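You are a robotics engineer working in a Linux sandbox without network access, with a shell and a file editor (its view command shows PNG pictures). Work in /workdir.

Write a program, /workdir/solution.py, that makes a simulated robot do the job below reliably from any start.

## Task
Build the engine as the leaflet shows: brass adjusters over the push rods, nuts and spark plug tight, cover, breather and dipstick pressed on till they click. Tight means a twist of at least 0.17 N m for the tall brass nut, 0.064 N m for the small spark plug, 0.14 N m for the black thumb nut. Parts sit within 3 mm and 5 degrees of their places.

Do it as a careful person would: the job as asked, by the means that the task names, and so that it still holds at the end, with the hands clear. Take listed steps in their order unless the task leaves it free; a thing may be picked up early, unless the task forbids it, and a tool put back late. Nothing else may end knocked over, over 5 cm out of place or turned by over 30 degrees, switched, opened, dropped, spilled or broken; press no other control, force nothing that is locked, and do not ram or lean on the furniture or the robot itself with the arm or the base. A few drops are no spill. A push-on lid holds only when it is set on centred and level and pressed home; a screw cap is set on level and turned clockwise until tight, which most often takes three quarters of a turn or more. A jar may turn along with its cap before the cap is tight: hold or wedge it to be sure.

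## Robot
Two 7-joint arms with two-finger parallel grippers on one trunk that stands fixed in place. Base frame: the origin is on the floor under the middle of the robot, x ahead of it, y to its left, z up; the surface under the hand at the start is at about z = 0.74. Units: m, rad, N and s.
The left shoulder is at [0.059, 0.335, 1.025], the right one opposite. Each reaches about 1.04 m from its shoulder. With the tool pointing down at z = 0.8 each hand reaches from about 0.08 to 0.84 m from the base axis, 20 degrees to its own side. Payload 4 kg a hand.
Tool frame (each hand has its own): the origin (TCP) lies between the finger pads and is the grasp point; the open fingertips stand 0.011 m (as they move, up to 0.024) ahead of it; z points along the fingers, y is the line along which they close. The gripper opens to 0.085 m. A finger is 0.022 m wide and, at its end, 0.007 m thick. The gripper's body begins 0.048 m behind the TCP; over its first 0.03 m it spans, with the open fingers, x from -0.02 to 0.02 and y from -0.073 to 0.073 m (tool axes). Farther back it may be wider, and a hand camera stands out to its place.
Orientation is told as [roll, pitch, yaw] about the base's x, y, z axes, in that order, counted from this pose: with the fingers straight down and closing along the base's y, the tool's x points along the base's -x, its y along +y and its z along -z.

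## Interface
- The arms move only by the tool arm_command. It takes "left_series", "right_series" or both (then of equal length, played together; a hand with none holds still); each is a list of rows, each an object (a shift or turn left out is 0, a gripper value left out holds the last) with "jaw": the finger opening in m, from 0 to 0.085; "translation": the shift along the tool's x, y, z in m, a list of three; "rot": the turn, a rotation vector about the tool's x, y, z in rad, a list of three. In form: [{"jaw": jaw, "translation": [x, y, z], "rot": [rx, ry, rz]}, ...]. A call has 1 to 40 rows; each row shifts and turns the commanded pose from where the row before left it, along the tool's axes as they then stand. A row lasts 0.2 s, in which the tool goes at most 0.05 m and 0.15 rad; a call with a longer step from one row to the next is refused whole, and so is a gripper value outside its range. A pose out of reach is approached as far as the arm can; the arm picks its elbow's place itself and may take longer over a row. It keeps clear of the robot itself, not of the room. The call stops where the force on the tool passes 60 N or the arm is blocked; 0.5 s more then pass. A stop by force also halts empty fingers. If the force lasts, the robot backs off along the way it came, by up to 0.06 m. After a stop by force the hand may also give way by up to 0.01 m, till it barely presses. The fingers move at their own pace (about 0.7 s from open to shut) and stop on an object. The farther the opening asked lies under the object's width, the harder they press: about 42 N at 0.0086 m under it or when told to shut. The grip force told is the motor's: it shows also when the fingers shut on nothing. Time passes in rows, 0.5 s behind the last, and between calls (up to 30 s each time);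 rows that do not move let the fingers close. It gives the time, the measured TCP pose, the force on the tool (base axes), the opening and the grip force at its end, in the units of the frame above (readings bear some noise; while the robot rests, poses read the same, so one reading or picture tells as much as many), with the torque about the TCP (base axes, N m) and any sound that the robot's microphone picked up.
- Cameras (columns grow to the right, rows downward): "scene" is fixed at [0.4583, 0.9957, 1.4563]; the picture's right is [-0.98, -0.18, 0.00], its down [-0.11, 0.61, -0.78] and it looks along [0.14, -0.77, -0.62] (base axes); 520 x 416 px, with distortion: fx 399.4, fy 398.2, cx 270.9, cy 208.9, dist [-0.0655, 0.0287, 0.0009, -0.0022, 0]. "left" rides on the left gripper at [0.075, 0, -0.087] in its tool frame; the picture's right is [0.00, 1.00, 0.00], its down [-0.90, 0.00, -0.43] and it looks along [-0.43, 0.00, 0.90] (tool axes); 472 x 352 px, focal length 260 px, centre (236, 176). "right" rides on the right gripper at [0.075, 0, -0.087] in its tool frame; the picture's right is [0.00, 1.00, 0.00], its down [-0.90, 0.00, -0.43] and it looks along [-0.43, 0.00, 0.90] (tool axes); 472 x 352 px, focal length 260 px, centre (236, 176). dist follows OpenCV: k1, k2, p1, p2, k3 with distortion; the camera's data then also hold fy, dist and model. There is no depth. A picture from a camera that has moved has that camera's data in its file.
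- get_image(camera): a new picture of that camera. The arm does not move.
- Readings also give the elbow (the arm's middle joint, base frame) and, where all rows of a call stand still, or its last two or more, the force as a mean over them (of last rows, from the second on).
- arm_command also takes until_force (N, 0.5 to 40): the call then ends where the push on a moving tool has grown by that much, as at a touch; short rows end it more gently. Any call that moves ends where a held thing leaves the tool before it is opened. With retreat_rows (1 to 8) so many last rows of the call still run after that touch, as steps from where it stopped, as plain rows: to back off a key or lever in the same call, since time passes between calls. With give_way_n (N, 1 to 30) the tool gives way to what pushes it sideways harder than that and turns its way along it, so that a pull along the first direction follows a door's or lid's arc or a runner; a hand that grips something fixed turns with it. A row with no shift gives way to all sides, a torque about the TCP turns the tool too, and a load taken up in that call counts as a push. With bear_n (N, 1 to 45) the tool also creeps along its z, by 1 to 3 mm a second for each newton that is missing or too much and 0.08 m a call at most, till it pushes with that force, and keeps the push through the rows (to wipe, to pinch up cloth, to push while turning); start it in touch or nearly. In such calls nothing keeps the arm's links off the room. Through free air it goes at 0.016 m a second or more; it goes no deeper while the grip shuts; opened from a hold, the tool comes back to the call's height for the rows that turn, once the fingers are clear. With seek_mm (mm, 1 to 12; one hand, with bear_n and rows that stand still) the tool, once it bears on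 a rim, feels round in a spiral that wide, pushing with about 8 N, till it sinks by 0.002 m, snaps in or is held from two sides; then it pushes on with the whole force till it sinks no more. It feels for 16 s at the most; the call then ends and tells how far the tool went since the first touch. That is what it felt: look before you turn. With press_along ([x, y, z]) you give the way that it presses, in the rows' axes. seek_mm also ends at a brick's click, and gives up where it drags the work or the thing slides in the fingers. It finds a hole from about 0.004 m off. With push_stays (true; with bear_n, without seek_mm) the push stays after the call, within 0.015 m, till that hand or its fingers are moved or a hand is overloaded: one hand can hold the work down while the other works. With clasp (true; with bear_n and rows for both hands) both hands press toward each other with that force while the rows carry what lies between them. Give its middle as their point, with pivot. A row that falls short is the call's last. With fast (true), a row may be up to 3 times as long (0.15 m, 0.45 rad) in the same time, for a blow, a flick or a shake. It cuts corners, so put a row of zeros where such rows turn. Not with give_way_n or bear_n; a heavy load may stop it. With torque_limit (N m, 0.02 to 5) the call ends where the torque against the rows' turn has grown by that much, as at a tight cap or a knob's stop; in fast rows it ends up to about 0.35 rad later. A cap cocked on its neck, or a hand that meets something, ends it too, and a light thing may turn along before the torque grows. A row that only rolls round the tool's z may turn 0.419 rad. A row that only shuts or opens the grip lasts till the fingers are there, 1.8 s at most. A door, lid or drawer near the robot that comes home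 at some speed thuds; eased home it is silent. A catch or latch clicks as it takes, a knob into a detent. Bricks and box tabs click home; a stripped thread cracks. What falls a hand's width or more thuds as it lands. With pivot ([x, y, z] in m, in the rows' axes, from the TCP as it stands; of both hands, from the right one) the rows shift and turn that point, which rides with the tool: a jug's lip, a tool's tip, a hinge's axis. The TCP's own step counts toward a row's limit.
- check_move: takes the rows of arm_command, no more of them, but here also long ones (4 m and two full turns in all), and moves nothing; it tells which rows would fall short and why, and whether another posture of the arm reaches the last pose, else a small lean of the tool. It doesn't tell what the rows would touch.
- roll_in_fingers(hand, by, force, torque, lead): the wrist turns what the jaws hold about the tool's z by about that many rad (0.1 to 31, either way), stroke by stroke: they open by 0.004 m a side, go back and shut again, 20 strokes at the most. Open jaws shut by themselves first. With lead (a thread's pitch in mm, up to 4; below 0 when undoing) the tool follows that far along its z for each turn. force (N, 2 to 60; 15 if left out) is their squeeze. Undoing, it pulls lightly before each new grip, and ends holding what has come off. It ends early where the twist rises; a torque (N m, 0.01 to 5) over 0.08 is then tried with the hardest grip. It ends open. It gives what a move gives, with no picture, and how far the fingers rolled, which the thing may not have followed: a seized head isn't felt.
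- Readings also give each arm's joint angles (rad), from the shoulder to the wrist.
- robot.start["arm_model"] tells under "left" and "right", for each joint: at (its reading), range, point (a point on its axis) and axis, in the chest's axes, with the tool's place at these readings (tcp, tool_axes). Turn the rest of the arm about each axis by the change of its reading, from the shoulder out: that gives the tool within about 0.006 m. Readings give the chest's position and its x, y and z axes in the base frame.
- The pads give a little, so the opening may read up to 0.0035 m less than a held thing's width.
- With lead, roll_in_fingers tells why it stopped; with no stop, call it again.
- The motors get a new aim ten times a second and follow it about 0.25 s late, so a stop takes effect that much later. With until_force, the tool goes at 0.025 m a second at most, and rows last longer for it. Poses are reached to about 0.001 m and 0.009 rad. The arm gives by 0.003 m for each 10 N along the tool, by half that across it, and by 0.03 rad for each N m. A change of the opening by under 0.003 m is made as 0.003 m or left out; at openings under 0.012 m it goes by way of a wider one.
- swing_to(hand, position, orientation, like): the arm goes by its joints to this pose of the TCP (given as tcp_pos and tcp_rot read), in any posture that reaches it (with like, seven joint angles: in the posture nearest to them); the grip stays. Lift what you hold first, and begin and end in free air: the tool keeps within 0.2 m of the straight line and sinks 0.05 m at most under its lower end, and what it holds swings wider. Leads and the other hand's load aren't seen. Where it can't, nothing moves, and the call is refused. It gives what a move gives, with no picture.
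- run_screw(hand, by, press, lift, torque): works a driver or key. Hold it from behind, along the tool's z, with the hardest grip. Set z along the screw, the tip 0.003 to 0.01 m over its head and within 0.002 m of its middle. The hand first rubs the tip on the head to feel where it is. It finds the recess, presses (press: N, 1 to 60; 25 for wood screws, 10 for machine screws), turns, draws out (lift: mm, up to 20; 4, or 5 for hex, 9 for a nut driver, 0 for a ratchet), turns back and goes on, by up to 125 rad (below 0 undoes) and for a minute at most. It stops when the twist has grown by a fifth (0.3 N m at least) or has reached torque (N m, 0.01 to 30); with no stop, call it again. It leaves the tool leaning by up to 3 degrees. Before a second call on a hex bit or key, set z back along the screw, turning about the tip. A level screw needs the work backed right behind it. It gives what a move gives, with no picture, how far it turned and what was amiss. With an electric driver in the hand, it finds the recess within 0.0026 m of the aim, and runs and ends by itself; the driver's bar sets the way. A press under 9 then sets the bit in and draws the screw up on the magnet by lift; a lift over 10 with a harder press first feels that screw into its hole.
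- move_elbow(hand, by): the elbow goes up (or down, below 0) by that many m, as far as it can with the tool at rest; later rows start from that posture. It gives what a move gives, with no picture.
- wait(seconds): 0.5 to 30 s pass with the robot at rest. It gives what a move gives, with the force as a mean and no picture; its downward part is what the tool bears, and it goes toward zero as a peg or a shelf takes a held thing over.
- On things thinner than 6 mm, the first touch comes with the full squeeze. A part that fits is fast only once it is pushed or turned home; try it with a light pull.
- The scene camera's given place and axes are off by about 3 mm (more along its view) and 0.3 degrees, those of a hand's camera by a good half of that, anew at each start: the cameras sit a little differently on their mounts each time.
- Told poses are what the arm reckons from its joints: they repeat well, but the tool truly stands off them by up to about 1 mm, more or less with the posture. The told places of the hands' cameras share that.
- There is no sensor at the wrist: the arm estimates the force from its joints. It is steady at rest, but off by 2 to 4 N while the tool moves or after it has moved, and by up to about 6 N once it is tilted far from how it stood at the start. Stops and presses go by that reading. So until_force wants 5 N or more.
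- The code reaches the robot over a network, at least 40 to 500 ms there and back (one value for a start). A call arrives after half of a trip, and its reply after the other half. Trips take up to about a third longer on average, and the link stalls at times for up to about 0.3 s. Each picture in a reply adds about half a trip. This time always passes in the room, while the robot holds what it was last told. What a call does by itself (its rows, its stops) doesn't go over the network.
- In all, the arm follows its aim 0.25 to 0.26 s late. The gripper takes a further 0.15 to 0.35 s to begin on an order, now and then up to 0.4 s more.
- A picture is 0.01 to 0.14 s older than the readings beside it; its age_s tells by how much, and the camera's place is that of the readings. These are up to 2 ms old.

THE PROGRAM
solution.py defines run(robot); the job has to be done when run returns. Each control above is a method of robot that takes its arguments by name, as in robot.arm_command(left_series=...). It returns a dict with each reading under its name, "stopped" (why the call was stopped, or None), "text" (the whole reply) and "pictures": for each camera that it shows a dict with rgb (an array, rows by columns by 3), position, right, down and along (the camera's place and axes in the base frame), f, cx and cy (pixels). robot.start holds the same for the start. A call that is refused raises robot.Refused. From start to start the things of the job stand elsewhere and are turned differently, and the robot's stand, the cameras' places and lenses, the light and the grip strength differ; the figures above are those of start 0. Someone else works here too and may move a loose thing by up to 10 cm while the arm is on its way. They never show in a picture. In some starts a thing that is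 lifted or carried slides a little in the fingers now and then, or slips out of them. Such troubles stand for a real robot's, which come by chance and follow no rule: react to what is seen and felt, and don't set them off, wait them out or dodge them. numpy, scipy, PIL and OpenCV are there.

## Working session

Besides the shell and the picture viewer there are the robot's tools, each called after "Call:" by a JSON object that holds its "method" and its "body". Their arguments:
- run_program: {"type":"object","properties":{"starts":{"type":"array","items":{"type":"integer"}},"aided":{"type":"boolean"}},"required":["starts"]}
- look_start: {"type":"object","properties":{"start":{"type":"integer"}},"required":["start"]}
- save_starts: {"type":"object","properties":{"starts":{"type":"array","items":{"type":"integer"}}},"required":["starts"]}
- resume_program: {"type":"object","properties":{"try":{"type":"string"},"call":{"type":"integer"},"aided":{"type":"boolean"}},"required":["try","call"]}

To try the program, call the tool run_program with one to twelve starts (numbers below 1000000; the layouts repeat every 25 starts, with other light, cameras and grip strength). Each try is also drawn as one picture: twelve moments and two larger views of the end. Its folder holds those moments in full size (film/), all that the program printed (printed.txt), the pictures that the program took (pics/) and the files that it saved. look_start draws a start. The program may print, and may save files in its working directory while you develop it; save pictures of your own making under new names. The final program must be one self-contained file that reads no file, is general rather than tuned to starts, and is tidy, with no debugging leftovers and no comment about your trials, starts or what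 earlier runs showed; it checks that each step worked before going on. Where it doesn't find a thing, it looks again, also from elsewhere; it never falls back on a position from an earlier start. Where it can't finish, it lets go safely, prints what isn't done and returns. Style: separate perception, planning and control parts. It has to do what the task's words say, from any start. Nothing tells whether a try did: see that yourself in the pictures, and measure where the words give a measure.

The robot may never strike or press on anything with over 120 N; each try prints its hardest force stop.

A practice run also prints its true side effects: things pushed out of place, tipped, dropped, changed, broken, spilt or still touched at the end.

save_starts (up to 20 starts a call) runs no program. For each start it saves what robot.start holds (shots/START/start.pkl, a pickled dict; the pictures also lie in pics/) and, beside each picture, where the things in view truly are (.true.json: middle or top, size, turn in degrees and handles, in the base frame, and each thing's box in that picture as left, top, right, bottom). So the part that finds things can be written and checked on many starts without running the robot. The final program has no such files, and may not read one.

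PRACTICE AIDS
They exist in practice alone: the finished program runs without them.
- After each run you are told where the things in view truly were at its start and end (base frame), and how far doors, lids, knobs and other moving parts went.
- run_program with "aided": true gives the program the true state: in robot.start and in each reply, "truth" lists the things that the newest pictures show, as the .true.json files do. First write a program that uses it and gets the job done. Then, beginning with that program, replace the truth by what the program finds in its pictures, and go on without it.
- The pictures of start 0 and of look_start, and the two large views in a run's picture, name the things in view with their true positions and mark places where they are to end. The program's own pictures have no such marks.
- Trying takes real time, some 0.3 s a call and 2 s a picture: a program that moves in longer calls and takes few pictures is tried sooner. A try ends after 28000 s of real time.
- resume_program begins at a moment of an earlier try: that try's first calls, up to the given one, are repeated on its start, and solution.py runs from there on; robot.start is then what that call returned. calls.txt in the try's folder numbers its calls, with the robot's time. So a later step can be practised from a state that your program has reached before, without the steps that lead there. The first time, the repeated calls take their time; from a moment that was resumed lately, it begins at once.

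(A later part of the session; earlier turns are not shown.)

```bash
cd /workdir; cat src/45_world*
```

```text
class HeightMap:
    """How high the things reach at each place of the bench, each grown sideways by a margin."""

    CORNER, EXTENT = np.array([0.1, -0.8]), np.array([1.0, 1.7])

    def __init__(self, things, margin, floor=TABLE):
        self.cell = max(margin / 4, MM)
        self.heights = np.full((self.EXTENT / self.cell).astype(int), floor, np.float32)
        for thing in things:
            points = apply(thing.pose, thing.shape.skin)
            np.maximum.at(self.heights, self._cells(points), points[:, 2].astype(np.float32))
        size = 2 * round(margin / self.cell) + 1
        disc = cv2.getStructuringElement(cv2.MORPH_ELLIPSE if size > 3 else cv2.MORPH_RECT, (size, size))
        self.heights = cv2.dilate(self.heights, disc)

    def _cells(self, points):
        return tuple(np.clip(((points[..., axis] - self.CORNER[axis]) / self.cell).astype(np.int32),
                             0, self.heights.shape[axis] - 1) for axis in (0, 1))

    def under(self, points):
        return self.heights[self._cells(points)]

    def clearance(self, frames, points):
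        """For each of the frames, how far its points stay above the things."""
        frames = np.asarray(frames, np.float32).reshape(-1, 4, 4)
        least = [np.zeros(0)]
        for first in range(0, len(frames), 100):
            batch = frames[first:first + 100]
            placed = points.astype(np.float32) @ batch[:, :3, :3].transpose(0, 2, 1) + batch[:, None, :3, 3]
            least.append((placed[..., 2] - self.under(placed)).min(1))
        return np.concatenate(least)


class Bench:
    """What is known to be where, and how pictures bring that up to date."""

    MIDDLE, SPANS = np.array([0.61, 0.05, TABLE]), (0.39, 0.68)
    FIXTURES = (CRANKCASE, LEAFLET, RACK, GASKET_REST)
    SEARCH_ORDER = (CRANKCASE, LEAFLET, RACK, *GASKETS, GASKET_REST, BARREL, HEAD, COVER, SPARK_PLUG, PUSH_ROD,
                    BREATHER, DIPSTICK, NUT, ROCKER, THUMB_NUT, FOLLOWER)
    SURE, DOUBTFUL, FAINT = 0.55, 0.4, 0.33  # scores of sightings

    def __init__(self):
        self.fixed, self.loose = [], []
        self.dismissed = []  # where things have been taken from, or were not borne out

    def things(self, without=None):
        return [thing for thing in self.fixed + self.loose if thing is not without]

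    def the(self, part):
        """The fixture or the fitted part of this kind."""
        return next((thing for thing in self.fixed if thing.shape is part), None)

    def missing(self):
        """How many of each part are neither fitted nor known to lie somewhere."""
        return Counter(step.part for step in STEPS) - Counter(thing.shape for thing in self.things())

    def sockets(self, part):
        """The poses in which a part of this kind may stand in the rack."""
        rack = self.the(RACK)
        return [rack.pose @ socket for socket in RACKED[part][0]] if rack and part in RACKED else []

    def is_racked(self, thing):
        return any(gap(socket, thing.pose)[0] < MM for socket in self.sockets(thing.shape))

    def forget(self, thing):
        """Takes a loose thing off the list; sightings at its place count for less from now on."""
        self.loose.remove(thing)
        self.dismissed.append(Thing(thing.shape, thing.pose))

    # --- Finding things ---

    def search(self, pictures, around=MIDDLE, spans=SPANS):
        """Adds what is missing, as far as the pictures show it in this area."""
        for part in self.SEARCH_ORDER:
            count = int(not self.the(part)) if part in self.FIXTURES else self.missing()[part]
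            for sighting in self._sightings(part, count, pictures, around, spans) if count else ():
                thing = Thing(part, sighting.pose)
                if count and sighting.score > self.FAINT and not self._overlaps(thing):
                    (self.fixed if part in self.FIXTURES else self.loose).append(thing)
                    count -= 1

    def _sightings(self, part, count, pictures, around, spans):
        """Sightings of the part, the best first; other attitudes than the usual one are tried at need."""
        things = self.things()
        view = View([picture.discounted(things) for picture in pictures], things)
        spots = self._spots(part, around, spans)
        rests = [raised(UPRIGHT, GASKET_LEVEL)] * (part in GASKETS) + part.rests
        if self.sockets(part):
            usual = [View(pictures, things).best_for(part, socket).judge(part, socket)
                     for socket in self.sockets(part) if not self._overlaps(Thing(part, socket))]
        else:
            usual = self._enough(part, count, view.search(part, rests.pop(0), spots, count + 20))
        ranked = [(self._credit(part, sighting) + 0.15, sighting) for sighting in usual]
        count -= sum(rank > self.SURE + 0.15 for rank, _ in ranked)
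        for rest in rests if count > 0 else ():
            ranked += [(self._credit(part, sighting), sighting)
                       for sighting in self._enough(part, count, view.search(part, rest, spots, count + 6))]
        return [sighting for _, sighting in sorted(ranked, key=lambda pair: -pair[0])]

    def _enough(self, part, count, sightings):
        """The sightings up to where this many are sure and a few more have been compared."""
        taken = []
        for sighting in sightings:
            taken.append(sighting)
            if len(taken) > count + 2 and sum(self._credit(part, one) > self.SURE for one in taken) >= count:
                break
        return taken

    def _credit(self, part, sighting):
        x, y, _ = apply(sighting.pose, part.middle)
        dismissals = sum(other.shape is part and other.distance([x, y, other.middle[2]]) < 5 * MM
                         for other in self.dismissed)
        return sighting.score - 0.15 * dismissals

    def _spots(self, part, around, spans):
        """Places where the part could lie: on the mat, or on something hardly higher."""
        spots = around + grid(spans, np.clip(part.radius / 7, 2.5 * MM, 12 * MM))
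        supports = [] if part in self.FIXTURES else self.things(without=self.the(GASKET_REST))
        spots[:, 2] = HeightMap(supports, MM).under(spots)
        spots = spots[spots[:, 2] < TABLE + 7 * MM]
        leaflet = self.the(LEAFLET)
        return spots[leaflet.distance(spots) > 8 * MM] if leaflet else spots

    def _overlaps(self, thing):
        points = apply(thing.pose, some_of(thing.shape.skin, 200))
        return any(np.mean(other.distance(points) < 0) > 0.2 for other in self.loose)

    # --- Keeping track of things ---

    def in_view(self, picture, share=0.8):
        """The loose things of which the picture should show this much."""
        return [thing for thing in self.loose
                if picture.share_of(thing.shape, thing.pose, self.things(without=thing)) > share]

    def review(self, thing, pictures, reach=6 * MM, either_way=False, least=DOUBTFUL):
        """Corrects the pose of a loose thing if the pictures show it within reach, and then gives the
        sighting. What stands in the rack is mostly hidden by it, and is left for the fingers to confirm."""
        part, view = thing.shape, View(pictures, self.things(without=thing))
        if self.is_racked(thing):
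            self.refine(thing, pictures)
            return view.judge(part, thing.pose)
        if either_way:
            sighting = view.identify(part, thing.pose, reach)
        else:
            sighting = view.settle(part, thing.pose, reach, reach / part.radius)
        if sighting.score < least:
            return None
        thing.pose = sighting.pose
        return sighting

    def refine(self, thing, pictures):
        """Fits the pose of a thing to the pictures. What stands in the rack goes by the rack."""
        racked = list(filter(self.is_racked, self.loose))
        leader, riders = (self.the(RACK), racked) if thing in racked else (thing, [])
        view = View(pictures, self.things(without=leader))
        freedom = (3 * MM, 3 * MM, 0, 0, 0, 0.03 * leader.shape.can_turn(leader.pose))
        correction = view.fit(leader.shape, leader.pose, freedom) @ inverse(leader.pose)
        for moved in (leader, *riders):
            moved.pose = correction @ moved.pose

    # --- The engine ---

    def seat(self, step):
        return self.the(CRANKCASE).pose @ step.seat

    def drift(self, host, picture, others=()):
        """The small shift from where the host is held to be to where this picture shows it."""
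        thing = self.the(host)
        view = View([picture], [*self.things(without=thing), *others])
        seen = view.fit(host, thing.pose, (0.7 * MM, 0.7 * MM, 0.3 * MM, 0, 0, 0.004))
        return seen @ inverse(thing.pose)

    def sight_at(self, part, places, pictures):
        """The best sighting of the part close to one of these poses on the engine."""
        view = View(pictures, self.things())
        freedom = (MM, MM, 2 * MM, 0.01, 0.01, 0.03 * part.can_turn(places[0]))
        return max((view.judge(part, view.fit(part, place, freedom)) for place in places),
                   key=lambda sighting: sighting.score)
```

```bash
cd /workdir; cat src/40_vision*
```

```text
# =============================================================================
# Perception: pictures, and finding shapes in them by their colours and edges.
# =============================================================================

class Picture:
    """A picture with its camera's pose and, once that is known, the gripper that shows in it."""

    def __init__(self, data):
        axes = np.column_stack([data["right"], data["down"], data["along"]])
        self.stand_at(pose(data["position"], Rotation.from_matrix(axes).as_matrix()))
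        self.focal = data["f"]
        self.centre = np.array([data["cx"], data["cy"]]) - 0.5
        self.rgb = np.asarray(data["rgb"], np.float32)
        self.size = np.array(self.rgb.shape[1::-1])
        self.tones = cv2.GaussianBlur(np.log(self.rgb + 25), (0, 0), 0.5)
        self.gripper = None

    def stand_at(self, camera):
        self.camera, self.eye, self.to_camera = camera, camera[:3, 3], inverse(camera)

    def project(self, points):
        local = apply(self.to_camera, points)
        return local[..., :2] / np.maximum(local[..., 2:], 1e-3) * self.focal + self.centre

    def frames(self, points, border=3):
        pixels = self.project(points)
        return ((pixels > border) & (pixels < self.size - 1 - border)).all(-1)

    def shows(self, points, things=()):
        """Which of the points are in the picture, hidden neither by the gripper nor by the things."""
        shown = self.frames(points)
        for screen in filter(None, [self.gripper, *things]):
            shown[shown] = ~screen.hides(points[shown], self.eye)
        return shown

    def share_of(self, shape, place, things=()):
        """How much (0 to 1) of the side that the shape turns to the camera is in view."""
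        points = shape.visible_patches(place, self.eye, most=20)[0]
        return self.shows(points, things).sum() / max(len(points), 1)

    def outline(self, shape, place, things=()):
        """The edge points of the shape that show, with their pixels and normals in the picture."""
        points, tangents = shape.visible_edges(apply(inverse(place), self.eye))
        shown = self.shows(apply(place, points), things)
        points, tangents = points[shown], tangents[shown]
        pixels = self.project(apply(place, points))
        runs = unit(self.project(apply(place, points + 0.1 * MM * tangents)) - pixels)
        return points, pixels, runs[:, ::-1] * [1, -1]

    @cached_property
    def colour_maps(self):
        """For each of the colours, how well each pixel matches it, with the mat as the yardstick."""
        logs = np.log(cv2.GaussianBlur(self.rgb, (0, 0), 0.6) + 8)
        tints = np.stack([logs[..., 0] - logs[..., 1], logs[..., 2] - logs[..., 1], logs[..., 1]])
        greenish = (np.abs(tints[0] + 0.22) < 0.11) & (np.abs(tints[1] + 0.18) < 0.13)
        mat = np.median(tints[:, greenish], 1) if greenish.mean() > 0.02 else np.array([-0.22, -0.18, 4.8])
        tints = (tints - mat[:, None, None]).astype(np.float32)
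        maps = [np.prod([np.clip(0.5 + np.minimum(tint - low, high - tint) / softness, 0, 1)
                         for tint, (low, high), softness in zip(tints, ranges, (0.08, 0.08, 0.25))], 0)
                for ranges in COLOURS.values()]
        return np.array(maps, np.float16)

    def discounted(self, things):
        """The same picture, but where the things may account for the colours, these count for
        less, and the mat is not missed."""
        masks = {is_red: np.zeros(self.size[::-1], np.uint8) for is_red in (False, True)}
        for thing in [self.gripper, *things]:
            for body in thing.shape.bodies:
                corners = apply(thing.pose, body.corners)
                if apply(self.to_camera, corners)[:, 2].min() > 0.01:
                    outline = cv2.convexHull(np.rint(self.project(corners)).astype(np.int32))
                    cv2.fillConvexPoly(masks[body.colour == "red"], outline, 1)
        anything, red = (cv2.dilate(mask, np.ones((5, 5))) > 0 for mask in masks.values())
        other = copy.copy(self)
        other.edge_maps, other.colour_maps = self.edge_maps, self.colour_maps.copy()
        for colour, layer in zip(COLOURS, other.colour_maps):
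            layer[anything | red if colour == "red" else anything] *= 0.65
        other.colour_maps[COLOUR_NUMBERS["mat"], anything | red] = 0.8
        return other

    @cached_property
    def edge_maps(self):
        """For each of twelve normals, how clearly an edge runs across it at each pixel."""
        across, down = (cv2.Scharr(self.tones, cv2.CV_32F, *d) / 32 for d in ((1, 0), (0, 1)))
        xx, xy, yy = ((a * b).sum(2) for a, b in ((across, across), (across, down), (down, down)))
        angles = np.arange(12) * math.pi / 6
        maps = [((xx - yy) * math.cos(a) + 2 * xy * math.sin(a)) / (xx + yy + 0.06 ** 2) for a in angles]
        return np.array([cv2.GaussianBlur(m, (0, 0), 0.8) for m in maps], np.float16)

    def look_up(self, maps, layers, points):
        """The maps' values, each point in its own layer, where the points fall."""
        pixels = np.clip(np.rint(self.project(points)), 0, self.size - 1).astype(int)
        return maps[layers, pixels[..., 1], pixels[..., 0]].astype(np.float32)

    def edge_scores(self, shape, place, shifts, things=()):
        """How well the shape's edges lie on the picture's after each shift, and how many show."""
        points, _, normals = self.outline(shape, place, things)
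        if len(points) < 8:
            return np.zeros(len(shifts)), 0
        some = some_of(np.arange(len(points)), 160)
        layers = np.rint(np.arctan2(normals[some, 1], normals[some, 0]) * 12 / math.pi).astype(int) % 12
        moved = apply(place, points[some]) + shifts[:, None]
        return self.look_up(self.edge_maps, layers, moved).mean(1), len(points)

    def colour_scores(self, shape, place, shifts, things=()):
        """How well the shape's colours match the picture's after each shift, and how many show."""
        points, colours = shape.visible_patches(place, self.eye)
        shown = self.shows(points, things)
        if not shown.any():
            return np.zeros(len(shifts)), 0
        return self.look_up(self.colour_maps, colours[shown], points[shown] + shifts[:, None]).mean(1), shown.sum()

    def nearest_edges(self, pixels, normals, reach):
        """For each pixel, how far along its normal an edge lies, and how clear that is (0 to 1)."""
        steps = np.arange(-2 * math.ceil(reach) - 2, 2 * math.ceil(reach) + 3) / 2
        lines = pixels[:, None] + steps[:, None] * normals[:, None]
        aside = normals[:, None, ::-1] * [1, -1]
        profiles = sum(sample(self.tones, lines + k * aside) for k in (-0.8, 0, 0.8)) / 3
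        slopes = np.linalg.norm(profiles[:, 2:] - profiles[:, :-2], axis=2)
        before, here, after = slopes[:, :-2], slopes[:, 1:-1], slopes[:, 2:]
        clarity = np.where((here >= before) & (here > after), here ** 2 / (here ** 2 + 0.12 ** 2), 0)
        offsets = steps[2:-2] + 0.25 * (after - before) / np.maximum(2 * here - before - after, 1e-6)
        best = np.argmax(clarity * np.sqrt(here) * np.exp(-(steps[2:-2] / reach) ** 2), 1)
        rows = np.arange(len(pixels))
        return np.clip(offsets[rows, best], -reach - 1, reach + 1), clarity[rows, best]


def sample(image, pixels):
    """The image's values at an array (rows by columns by 2) of pixels."""
    return cv2.remap(image, pixels.astype(np.float32), None, cv2.INTER_LINEAR,
                     borderMode=cv2.BORDER_REPLICATE)


def grid(spans, step, axes=np.eye(3)):
    """Shifts on a grid that reaches this far to both sides along each of the axes."""
    lines = [np.arange(-round(span / step), round(span / step) + 1) * step for span in spans]
    return np.stack(np.meshgrid(*lines), -1).reshape(-1, len(spans)) @ axes[:, :len(spans)].T


@dataclass
class Sighting:
    """A pose for a shape, with how well its edges and its colours (0 to 1) bear it out,
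    and by how much its score leads that of poses which look much the same."""
    pose: np.ndarray
    edges: float
    colours: float
    lead: float = 1.0

    @property
    def score(self):
        return math.sqrt(max(self.edges, 0) * self.colours)


class View:
    """What some pictures show between the things that are known to be there."""

    def __init__(self, pictures, things=()):
        self.pictures, self.things = list(pictures), list(things)

    def scores(self, shape, place, shifts=np.zeros((1, 3))):
        """How well the edges and how well the colours match after each of the shifts."""
        means = []
        for measure in (Picture.edge_scores, Picture.colour_scores):
            results = [measure(picture, shape, place, shifts, self.things) for picture in self.pictures]
            total = sum((scores * count for scores, count in results), np.zeros(len(shifts)))
            means.append(total / max(sum(count for _, count in results), 1))
        return means

    def judge(self, shape, place):
        edges, colours = self.scores(shape, place)
        return Sighting(place, float(edges[0]), float(colours[0]))

    def best_of(self, shape, places, shifts, costs=0.0):
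        """The best match among the poses after any of the shifts."""
        best = []
        for place in places:
            edges, colours = self.scores(shape, place, shifts)
            totals = edges + 0.5 * colours - costs
            best.append((totals.max(), shift(*shifts[totals.argmax()]) @ place))
        return max(best, key=lambda pair: pair[0])[1]

    def fit(self, shape, guess, freedom, about=None, reaches=(3, 2, 1.5, 1.5)):
        """Moves the shape from the guess until its edges lie on those of the pictures.

        freedom is the spread allowed in three shifts and three turns, in the axes of about
        (by default the base's, at the shape's middle); 0 holds that one fixed.
        """
        about = shift(*apply(guess, shape.middle)) if about is None else about
        held, spread = inverse(about) @ guess, np.array(freedom, float)
        basis = np.diag(spread)[spread > 0]

        def placed(values):
            twist = values @ basis
            return about @ shift(*twist[:3]) @ turn(*twist[3:]) @ held

        values = np.zeros(len(basis))
        for reach in reaches:
            nudged = [placed(values + 0.01 * nudge) for nudge in np.eye(len(basis))]
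            slopes, offsets, clarity = self._edge_offsets(shape, placed(values), nudged, reach)
            slopes, step = slopes / 0.01, np.zeros(len(basis))
            for _ in range(4):
                weights = clarity / (1 + ((offsets - slopes @ step) / (0.4 * reach)) ** 2) ** 2
                step = np.linalg.solve(slopes.T * weights @ slopes + np.eye(len(basis)),
                                       slopes.T @ (weights * offsets) - values)
            values = values + step
        return placed(values)

    def _edge_offsets(self, shape, place, nudged, reach):
        """For each edge point: how far each nudged pose moves it, and the edge found near it."""
        rows = [(np.zeros((0, len(nudged))), np.zeros(0), np.zeros(0))]
        for picture in self.pictures:
            points, pixels, normals = picture.outline(shape, place, self.things)
            if len(points):
                moved = np.array([picture.project(apply(other, points)) - pixels for other in nudged])
                rows.append((np.sum(moved * normals, 2).T, *picture.nearest_edges(pixels, normals, reach)))
        return [np.concatenate(column) for column in zip(*rows)]

    def best_for(self, part, place, count=3):
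        """The view through those of its pictures that show the part fullest and closest."""
        middle = apply(place, part.middle)

        def worth(picture):
            return picture.share_of(part, place, self.things) / np.linalg.norm(picture.eye - middle)

        return View(sorted(self.pictures, key=worth, reverse=True)[:count], self.things)

    def settle(self, part, place, reach, spin):
        """A sighting of a part that rests within reach and within the angle spin of this pose."""
        turns = part.can_turn(place)
        while True:
            middle, step = apply(place, part.middle), max(reach / 7, 0.6 * MM)
            angles = np.linspace(-spin, spin, 5) if turns else [0]
            places = [spun(place, angle, middle) for angle in angles]
            place = self.best_of(part, places, grid([reach] * 2, step))
            if reach < 7 * MM and (spin < 0.15 or not turns):
                break
            reach, spin = reach / 2, spin / 2.5
        return self.judge(part, self.fit(part, place, (3 * MM, 3 * MM, 0, 0, 0, 0.05 * turns)))

    def candidates(self, part, rest, spots, most):
        """Rough poses, the likeliest first, for the part lying like rest on one of the spots:
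        its colours show inside its outline, and the mat outside."""
        points, colours, halo = part.seen_from_above(rest)
        main = np.bincount(colours).argmax()
        own = points[colours == main]
        anchor = own[np.argmin(np.linalg.norm(own - own.mean(0), axis=1) + 1.2 * np.maximum(own[:, 2] - 0.06, 0))]
        centring = shift(-anchor[0], -anchor[1], 0)
        seen = self._matches(spots + UP * anchor[2], main)
        likely = np.nansum(seen, 0) > 0.3 * np.maximum(np.isfinite(seen).sum(0), 1)
        spots, shown = spots[likely], np.isfinite(seen[:, likely])
        if not len(spots):
            return []
        count = max(24, round(part.radius / (5 * MM))) if part.can_turn(rest) else 1
        frames = [turn(z=2 * math.pi * k / count) @ centring for k in range(count)]
        scores = np.array([self._mean_match(spots, shown, apply(frame, points), colours)
                           * self._mean_match(spots, shown, apply(frame, halo), COLOUR_NUMBERS["mat"])
                           for frame in frames])
        found = []
        while len(found) < most and scores.max() > 0.15:
            row, column = np.unravel_index(scores.argmax(), scores.shape)
            found.append(shift(*spots[column]) @ frames[row] @ rest)
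            scores[:, np.linalg.norm(spots - spots[column], axis=1) < min(0.5 * part.radius, 0.04)] = 0
        return found

    def _matches(self, points, colour):
        """For each picture and point, how well it has the colour; not a number where it is hidden."""
        matches = np.array([picture.look_up(picture.colour_maps, colour, points) for picture in self.pictures])
        promising = matches.max(0) > 0.4
        for picture, row in zip(self.pictures, matches):
            shown = promising.copy()
            shown[promising] = picture.shows(points[promising], self.things)
            row[~shown] = np.nan
        return matches

    def _mean_match(self, spots, shown, offsets, colours):
        """For each spot, how well the points round it have their colours in the pictures that show it."""
        total, count = np.zeros(len(spots)), np.full(len(spots), 0.3 * len(offsets))
        for picture, mask in zip(self.pictures, shown):
            probes = spots[mask, None] + offsets
            inside = picture.frames(probes)
            total[mask] += np.sum(picture.look_up(picture.colour_maps, colours, probes) * inside, 1)
            count[mask] += inside.sum(1)
        return total / count

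    def search(self, part, rest, spots, most):
        """Sightings, one by one, of the part lying like rest on one of the spots."""
        for rough in self.candidates(part, rest, spots, most):
            yield self.best_for(part, rough).identify(part, rough, min(3 * MM + part.radius / 4, 0.025))

    def identify(self, part, rough, reach):
        """A sighting of the part within reach of the rough pose, which may be the wrong way round."""
        spin = min(reach / part.radius, 0.4)
        best, *others = sorted((self.settle(part, guess, reach, spin) for guess in part.look_alikes(rough)),
                               key=lambda sighting: -sighting.score)
        return replace(best, lead=best.score - others[0].score) if others else best


class Camera:
    """A hand's camera. It sits a little off the place that its pictures tell."""

    def __init__(self):
        self.told_mount = self.mount = CAMERA_MOUNT
        self.calibrated = False

    def calibrate(self, shots, tools):
        """Learns the true mount from how the open fingers show in shots from these tool poses."""
        view = View(Picture(shot) for shot in shots)
        told = [apply(inverse(tool), picture.eye) for tool, picture in zip(tools, view.pictures)]
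        self.told_mount = pose(np.mean(told, 0), CAMERA_MOUNT[:3, :3])
        for picture in view.pictures:
            picture.stand_at(CAMERA_MOUNT)
        shifts = grid([9 * MM] * 3, 0.75 * MM)
        scores = sum(picture.edge_scores(OPEN_PADS, np.eye(4), shifts)[0] for picture in view.pictures)
        pads = view.fit(OPEN_PADS, shift(*shifts[scores.argmax()]), [20 * MM] * 3 + [0.002] * 3,
                        reaches=(2, 1.5, 1.5, 1.5))
        self.mount, self.calibrated = inverse(pads) @ CAMERA_MOUNT, True

    def picture(self, shot, opening):
        picture = Picture(shot)
        tool = picture.camera @ inverse(self.told_mount)
        picture.stand_at(tool @ self.mount)
        picture.gripper = Thing(fingers(round(opening / MM)), tool)
        return picture


def sight_load(picture, load):
    """A sighting, in the tool's frame, of the load. It may sit a little off between the pads,
    or its weight may have slid it further, either as it was lifted or as it hangs now."""
    view, tool, part = View([picture]), picture.gripper.pose, load.shape
    slides = [unit(down * [1, 0, 1]) * k * MM for down in (load.down, -tool[2, :3]) for k in range(3, 11)]
    offsets = np.vstack([grid((2 * MM, 0, 2 * MM), MM), slides])
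    shifts, lengths = offsets @ tool[:3, :3].T, np.linalg.norm(offsets, axis=1) / MM
    edges = view.scores(part, tool @ load.pose, shifts)[0]
    best = np.argmax(edges - np.minimum(0.06 * lengths, 0.17 + 0.008 * lengths))
    freedom = (0.5 * MM, 0.1 * MM, 0.5 * MM, 0.001, 0.003, 0.001)
    seen = view.fit(part, shift(*shifts[best]) @ tool @ load.pose, freedom, about=tool @ shift(*load.pinch))
    sighting = view.judge(part, seen)
    return Sighting(inverse(tool) @ seen, sighting.edges, sighting.colours)
```

```bash
cd /workdir; cat src/10_* src/20_* src/25_*
```

```text
import copy
import itertools
import math
from collections import Counter
from contextlib import suppress
from dataclasses import dataclass, replace
from functools import cached_property, lru_cache, partial

import cv2
import numpy as np
from scipy import ndimage
from scipy.spatial.transform import Rotation

# =============================================================================
# Geometry. Poses are 4 x 4 matrices in the base frame; lengths are in metres.
# =============================================================================

MM = 1e-3
DEG = math.pi / 180
UP = np.array([0.0, 0.0, 1.0])
FINGERS_DOWN = np.diag([-1.0, 1.0, -1.0, 1.0])


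class Trouble(Exception):
    """A step did not go as planned. The site, if there is one, is where to look what happened."""

    def __init__(self, message, site=None):
        super().__init__(message)
        self.site = site


def pose(position=(0, 0, 0), rotation=np.eye(3)):
    matrix = np.eye(4)
    matrix[:3, :3] = rotation
    matrix[:3, 3] = position
    return matrix


def shift(x=0.0, y=0.0, z=0.0):
    return pose((x, y, z))


def turn(x=0.0, y=0.0, z=0.0):
    """The pose that turns by this rotation vector."""
    return pose(rotation=cv2.Rodrigues(np.array([x, y, z], float))[0])


def inverse(frame):
    return pose(-frame[:3, :3].T @ frame[:3, 3], frame[:3, :3].T)


def apply(frame, points):
    return np.asarray(points) @ frame[:3, :3].T + frame[:3, 3]


def unit(vectors):
    return vectors / np.maximum(np.linalg.norm(vectors, axis=-1, keepdims=True), 1e-12)


def wrap(angle, period=2 * math.pi):
    return (angle + period / 2) % period - period / 2


def rotation_vector(frame):
    return Rotation.from_matrix(frame[:3, :3]).as_rotvec()


def yaw_of(frame):
    return math.atan2(frame[1, 0], frame[0, 0])


def heading(tool):
    """The yaw of a tool pose whose fingers close along a level line."""
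    return math.atan2(-tool[0, 1], tool[1, 1])


def gap(first, second):
    """The distance and the angle between two poses."""
    step = inverse(first) @ second
    return np.linalg.norm(step[:3, 3]), np.linalg.norm(rotation_vector(step))


def swing(start, end):
    """The shortest rotation vector that takes one direction to another."""
    axis = np.cross(start, end)
    return unit(axis) * math.atan2(np.linalg.norm(axis), np.dot(start, end))


def tool_pose(position, yaw=0.0, pitch=0.0):
    """Fingers down, turned by yaw; a pitch above 0 points the camera more steeply down."""
    return shift(*position) @ turn(z=yaw) @ turn(y=pitch) @ FINGERS_DOWN


def raised(frame, height):
    return shift(z=height) @ frame


def at_height(frame, z):
    return raised(frame, z - frame[2, 3])


def straightened(tool):
    """The nearest pose with the fingers straight down."""
    return pose(tool[:3, 3], (turn(*swing(tool[:3, 2], -UP)) @ tool)[:3, :3])


def spun(frame, angle, point):
    """The pose after a turn about the vertical through the point."""
    return shift(*point) @ turn(z=angle) @ shift(*-point) @ frame


def glide(start, end, step=0.045, step_angle=0.14, extra_turns=0):
    """Poses on the straight way to end; z swings the short way while the tool rolls about it."""
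    lean = swing(start[:3, 2], end[:3, 2])
    roll = yaw_of(inverse(turn(*lean) @ start) @ end) + 2 * math.pi * extra_turns
    way = end[:3, 3] - start[:3, 3]
    count = max(1, math.ceil(max(np.linalg.norm(way) / step,
                                 math.hypot(np.linalg.norm(lean), roll) / step_angle)))
    return [pose(start[:3, 3] + way * s, (turn(*lean * s) @ start @ turn(z=roll * s))[:3, :3])
            for s in np.arange(1, count + 1) / count]


# =============================================================================
# Shapes: what the camera looks for and what the hand keeps clear of.
# =============================================================================

# Ranges of log(red / green), log(blue / green) and log(green), each less that of the mat.
COLOURS = {"mat": ((-0.1, 0.11), (-0.12, 0.1), (-0.9, 0.6)),
           "metal": ((0.14, 0.36), (0.03, 0.28), (-1.5, 9)),
           "mirror": ((-0.1, 9), (-0.14, 0.3), (-1.5, 9)),
           "black": ((0.09, 0.42), (-0.05, 0.32), (-9, -0.4)),
           "slate": ((0.13, 0.31), (0.08, 0.3), (-0.7, -0.1)),
           "white": ((0.15, 0.36), (0, 0.24), (-0.3, 9)),
           "yellow": ((0.26, 0.63), (-9, -0.2), (-9, 9)),
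           "olive": ((0, 0.63), (-9, -0.16), (-9, 9)),
           "wood": ((0.35, 0.58), (-0.4, -0.1), (-0.7, 0.3)),
           "copper": ((0.6, 1.0), (-0.65, -0.18), (-9, 9)),
           "red": ((0.6, 9), (-0.17, 0.35), (-9, 9)),
           "blue": ((-9, 0.1), (0.28, 9), (-9, 9))}
COLOUR_NUMBERS = {name: number for number, name in enumerate(COLOURS)}
# Steep faces of steel and brass mirror what is round them, and so take on these colours.
STEEP_COLOURS = np.array([COLOUR_NUMBERS[{"metal": "mirror", "yellow": "olive"}.get(name, name)] for name in COLOURS])


def rounded_outline(half, corner):
    """The corners, anticlockwise, of a rectangle with rounded corners; a circle at most."""
    angles = (np.arange(24) + 0.5) * math.pi / 12
    spokes = np.stack([np.cos(angles), np.sin(angles)], 1)
    if corner == 0:
        return np.sign(spokes[::6]) * half
    return np.sign(spokes) * (np.array(half) - corner) + spokes * corner


def along_outline(outline, spacing):
    """Evenly spread points on a closed outline, with the direction that it runs there."""
    sides = np.roll(outline, -1, 0) - outline
    ends = np.cumsum(np.linalg.norm(sides, axis=1))
    count = max(10, round(ends[-1] / spacing))
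    runs = (np.arange(count) + 0.5) * ends[-1] / count
    side = np.searchsorted(ends, runs)
    tangents = unit(sides[side])
    return np.roll(outline, -1, 0)[side] - tangents * (ends[side] - runs)[:, None], tangents


def lifted(flat, z=0.0):
    return np.column_stack([flat, np.broadcast_to(z, len(flat))])


class Solid:
    """A prism along its own z with a rounded rectangle as its section. Sizes are given in mm.

    edges names those that show well: t(op rim), b(ottom rim) and s(ides). With no height
    it is a hole or a mark on a face that looks up.
    """

    def __init__(self, xs, ys, zs, corner=0.0, colour=None, edges="tbs", frame=np.eye(4)):
        bounds = np.array([xs, ys, zs], float) * MM
        self.frame = frame @ shift(*bounds.mean(1))
        self.to_local = inverse(self.frame)
        self.half = (bounds[:, 1] - bounds[:, 0]) / 2
        self.corner, self.colour, self.edges = corner * MM, colour, edges
        self.outline = rounded_outline(self.half[:2], self.corner)
        sides = unit(np.roll(self.outline, -1, 0) - self.outline)
        self.normals = np.vstack([np.cross(lifted(sides), UP), UP, -UP])
        self.offsets = np.r_[np.sum(self.normals[:-2, :2] * self.outline, 1), self.half[2], self.half[2]]
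        self.corners = apply(self.frame, np.vstack([lifted(self.outline, z) for z in (self.half[2], -self.half[2])]))

    def distance(self, points):
        """How far the points lie outside; below 0 inside."""
        beyond = np.abs(apply(self.to_local, points)) - self.half
        flat = beyond[..., :2] + self.corner
        aside = (np.linalg.norm(np.maximum(flat, 0), axis=-1) + np.minimum(flat.max(-1), 0)
                 - self.corner)
        above = beyond[..., 2]
        return (np.hypot(np.maximum(aside, 0), np.maximum(above, 0))
                + np.minimum(np.maximum(aside, above), 0))

    def hides(self, points, eye):
        """Which of the points it hides from the eye."""
        inside = self.offsets - 0.25 * MM
        start = apply(self.to_local, points) @ self.normals.T - inside
        end = apply(self.to_local, eye) @ self.normals.T - inside
        with np.errstate(divide="ignore", invalid="ignore"):
            crossing = start / (start - end)
        enters = np.where(start > 0, np.where(end < 0, crossing, 2.0), 0.0).max(1)
        leaves = np.where((start <= 0) & (end > 0), crossing, 1.0).min(1)
        return enters < leaves

    def edge_samples(self, spacing):
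        """Rows of point, tangent and the normals of the two faces that meet there, and
        whether the edge is a crease, which shows inside the silhouette too."""
        rows = []
        points, tangents = along_outline(self.outline, spacing)
        outward = np.cross(lifted(tangents), UP)
        for name, side in (("t", 1), ("b", -1)):
            if name in self.edges:
                cap = np.tile(UP * side, (len(points), 1))
                rows.append([lifted(points, side * self.half[2]), lifted(tangents),
                             outward if self.half[2] else cap, cap, np.ones(len(points), bool)])
        if "s" in self.edges:
            count, walls = max(1, round(2 * self.half[2] / spacing)), self.normals[:-2]
            for z in ((np.arange(count) + 0.5) * 2 / count - 1) * self.half[2]:
                rows.append([lifted(self.outline, z), np.tile(UP, (len(walls), 1)), walls,
                             np.roll(walls, 1, 0), np.zeros(len(walls), bool)])
        return [[apply(self.frame, row[0])] + [v @ self.frame[:3, :3].T for v in row[1:4]] + [row[4]]
                for row in rows]

    def face_samples(self, spacing, inset=0.0):
        """Points spread over the surface, at least inset from its edges, and their normals."""
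        def spread(half):
            count = max(2, math.ceil(2 * (half - inset) / spacing) + 1)
            return np.linspace(-1, 1, count) * max(half - inset, 0)
        rim, tangents = along_outline(self.outline, spacing)
        points = [lifted(rim, z) for z in spread(self.half[2])] if self.half[2] > inset else []
        normals = [np.cross(lifted(tangents), UP)] * len(points)
        grid = np.array(list(itertools.product(spread(self.half[0]), spread(self.half[1]))))
        grid = grid[(grid @ self.normals[:-2, :2].T <= self.offsets[:-2] - inset + 1e-6).all(1)]
        grid = np.vstack([grid, [[0, 0]]])
        for side in (1, -1) if self.half[2] else (1,):
            points.append(lifted(grid, side * self.half[2]))
            normals.append(np.tile(UP * side, (len(grid), 1)))
        return apply(self.frame, np.vstack(points)), np.vstack(normals) @ self.frame[:3, :3].T


def rod(diameter, zs, x=0.0, y=0.0, **looks):
    radius = diameter / 2
    return Solid((x - radius, x + radius), (y - radius, y + radius), zs, radius, **looks)


def hole(diameter, z, x=0.0, y=0.0, colour=None):
    return rod(diameter, (z, z), x, y, colour=colour, edges="t")


class Shape:
    """Solids that make up one thing, with samples of its edges and faces."""

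    def __init__(self, *solids, spacing=1.5):
        self.solids, self.spacing = solids, spacing * MM
        self.bodies = [solid for solid in solids if solid.half[2] > 0]
        self.hull = np.vstack([body.corners for body in self.bodies])
        self.middle = (self.hull.min(0) + self.hull.max(0)) / 2
        self.radius = np.linalg.norm(self.hull - self.middle, axis=1).max()

    @cached_property
    def edges(self):
        rows = [row for solid in self.solids for row in solid.edge_samples(self.spacing)]
        return [np.concatenate(column) for column in zip(*rows)]

    @cached_property
    def skin(self):
        return np.vstack([body.face_samples(2.5 * MM)[0] for body in self.bodies])

    @cached_property
    def patches(self):
        """Points on the faces of known colour, with their normals and colours."""
        rows = []
        for solid in filter(lambda solid: solid.colour, self.solids):
            points, normals = solid.face_samples(1.5 * self.spacing, inset=0.8 * self.spacing)
            rows.append((points, normals, np.full(len(points), COLOUR_NUMBERS[solid.colour])))
        points, normals, colours = (np.concatenate(column) for column in zip(*rows))
        bare = self.distance(points + MM * normals) > 0.5 * MM
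        for opening in filter(lambda solid: not solid.half[2] and not solid.colour, self.solids):
            bare &= opening.distance(points) > 0.5 * self.spacing
        return points[bare], normals[bare], colours[bare]

    def distance(self, points):
        return np.min([body.distance(points) for body in self.bodies], 0)

    def hides(self, points, eye):
        """Which of the points it hides from the eye."""
        hidden = np.zeros(len(points), bool)
        behind = np.flatnonzero(passes_near(points, eye, self.middle, self.radius))
        for body in self.bodies if len(behind) else ():
            near = behind[passes_near(points[behind], eye, body.frame[:3, 3], np.linalg.norm(body.half))]
            if len(near):
                hidden[near] |= body.hides(points[near], eye)
        return hidden

    def visible_edges(self, eye):
        """The edge points that show from the eye, and their tangents."""
        points, tangents, first, second, crease = self.edges
        facing = [np.sum(normals * (eye - points), 1) > 0 for normals in (first, second)]
        shown = np.flatnonzero(np.where(crease, facing[0] | facing[1], facing[0] ^ facing[1]))
        shown = shown[~self.hides(points[shown], eye)]
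        return points[shown], tangents[shown]

    def visible_patches(self, place, eye, most=60):
        """Some of its coloured points that face the eye when it is at this pose, and their colours."""
        points, normals, colours = self.patches
        eye = apply(inverse(place), eye)
        facing = some_of(np.flatnonzero(np.sum(normals * unit(eye - points), 1) > 0.4), 4 * most)
        shown = some_of(facing[~self.hides(points[facing], eye)], most)
        steep = normals[shown] @ place[2, :3] < 0.4
        return apply(place, points[shown]), np.where(steep, STEEP_COLOURS[colours[shown]], colours[shown])


def passes_near(points, eye, centre, radius):
    """Which of the lines from the eye to the points touch the sphere."""
    rays = points - eye
    shares = np.clip(rays @ (centre - eye) / np.einsum("ij,ij->i", rays, rays), 0, 1)
    misses = rays * shares[:, None] - (centre - eye)
    return np.einsum("ij,ij->i", misses, misses) < radius ** 2


def some_of(items, most):
    """At most so many of the items, spread over them without falling into their rhythm."""
    if len(items) <= most:
        return items
    return items[(np.arange(most) * 0.618034 % 1 * len(items)).astype(int)]


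@dataclass(eq=False)
class Thing:
    """A shape at a pose."""
    shape: Shape
    pose: np.ndarray

    def distance(self, points):
        return self.shape.distance(apply(inverse(self.pose), points))

    def hides(self, points, eye):
        to_local = inverse(self.pose)
        return self.shape.hides(apply(to_local, points), apply(to_local, eye))

    @property
    def middle(self):
        return apply(self.pose, self.shape.middle)


@dataclass(eq=False)
class Load(Thing):
    """A thing in the fingers, with the point that they pinch and the way that was down
    when they took it, all in the tool's frame."""
    pinch: np.ndarray
    down: np.ndarray


# --- The gripper, in the tool's frame ---

ALONG_Y = turn(x=math.pi / 2)  # for solids that lie on their side: their z runs along -y
BOTH_FINGERS = (np.eye(4), turn(z=math.pi))
FULLY_OPEN = 0.085
CAMERA_MOUNT = shift(0.075, 0, -0.087) @ turn(y=-25.49 * DEG) @ turn(z=math.pi / 2)
OPEN_PADS = Shape(*[solid for finger in BOTH_FINGERS for solid in (
    Solid((-10.9, 10.9), (-35, 10.5), (42.7, 44.2), 2.5, frame=finger @ ALONG_Y),
    Solid((-10.9, 10.9), (-35, 10.5), (44.2, 49.5), 2.5, frame=finger @ ALONG_Y, edges="ts"),
    Solid((-14, 14), (-60, -24.5), (42, 72), frame=finger @ ALONG_Y, edges=""))], spacing=1.0)
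HAND_BODY = [Solid((-20, 20), (-40, 40), (-80, -49)), Solid((-32, 32), (-40, 40), (-105, -75), 12),
             rod(80, (-180, -100)), rod(96, (-350, -180)), Solid((-57, -30), (-22, 22), (-127, -87)),
             Solid((35, 99), (-18, 18), (-121, -86)), Solid((35, 83), (-51, 51), (-179, -139))]


def fingertip(opening):
    """How far the fingertips stand ahead of the TCP; they advance on an arc as they close."""
    return math.sqrt(0.0575 ** 2 - (opening / 2 - 0.0056) ** 2) - 0.0335


def link(start, end, half_width, finger):
    """A bar of the finger's linkage between two joints, given as (y, z) in mm."""
    run = np.subtract(end, start)
    frame = finger @ shift(0, *np.array(start) * MM) @ turn(x=-math.atan2(*run))
    return Solid((-half_width, half_width), (-6.5, 6.5), (-6, np.linalg.norm(run) + 6), frame=frame)


@lru_cache(maxsize=None)
def fingers(opening_mm):
    """Both fingers with their links at this opening."""
    inside, tip = opening_mm / 2, fingertip(opening_mm * MM) / MM
    bend = 0.8 * (1 - opening_mm / 85)
    inner, outer = (inside + 7.5, tip - 45), (inside + 25.5, tip - 51)
    knuckle = (30.6 + 31.7 * math.cos(bend - 0.12), -84 + 31.7 * math.sin(bend - 0.12))
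    return Shape(*[solid for finger in BOTH_FINGERS for solid in (
        Solid((-11, 11), (inside, inside + 7), (tip - 38, tip), frame=finger),
        Solid((-8, 8), (inside + 7, inside + 13), (tip - 40, tip - 7), frame=finger),
        link((13, -78), inner, 20, finger), link(inner, outer, 14, finger),
        link(outer, knuckle, 14, finger), link((30.6, -84), knuckle, 12, finger))])
```

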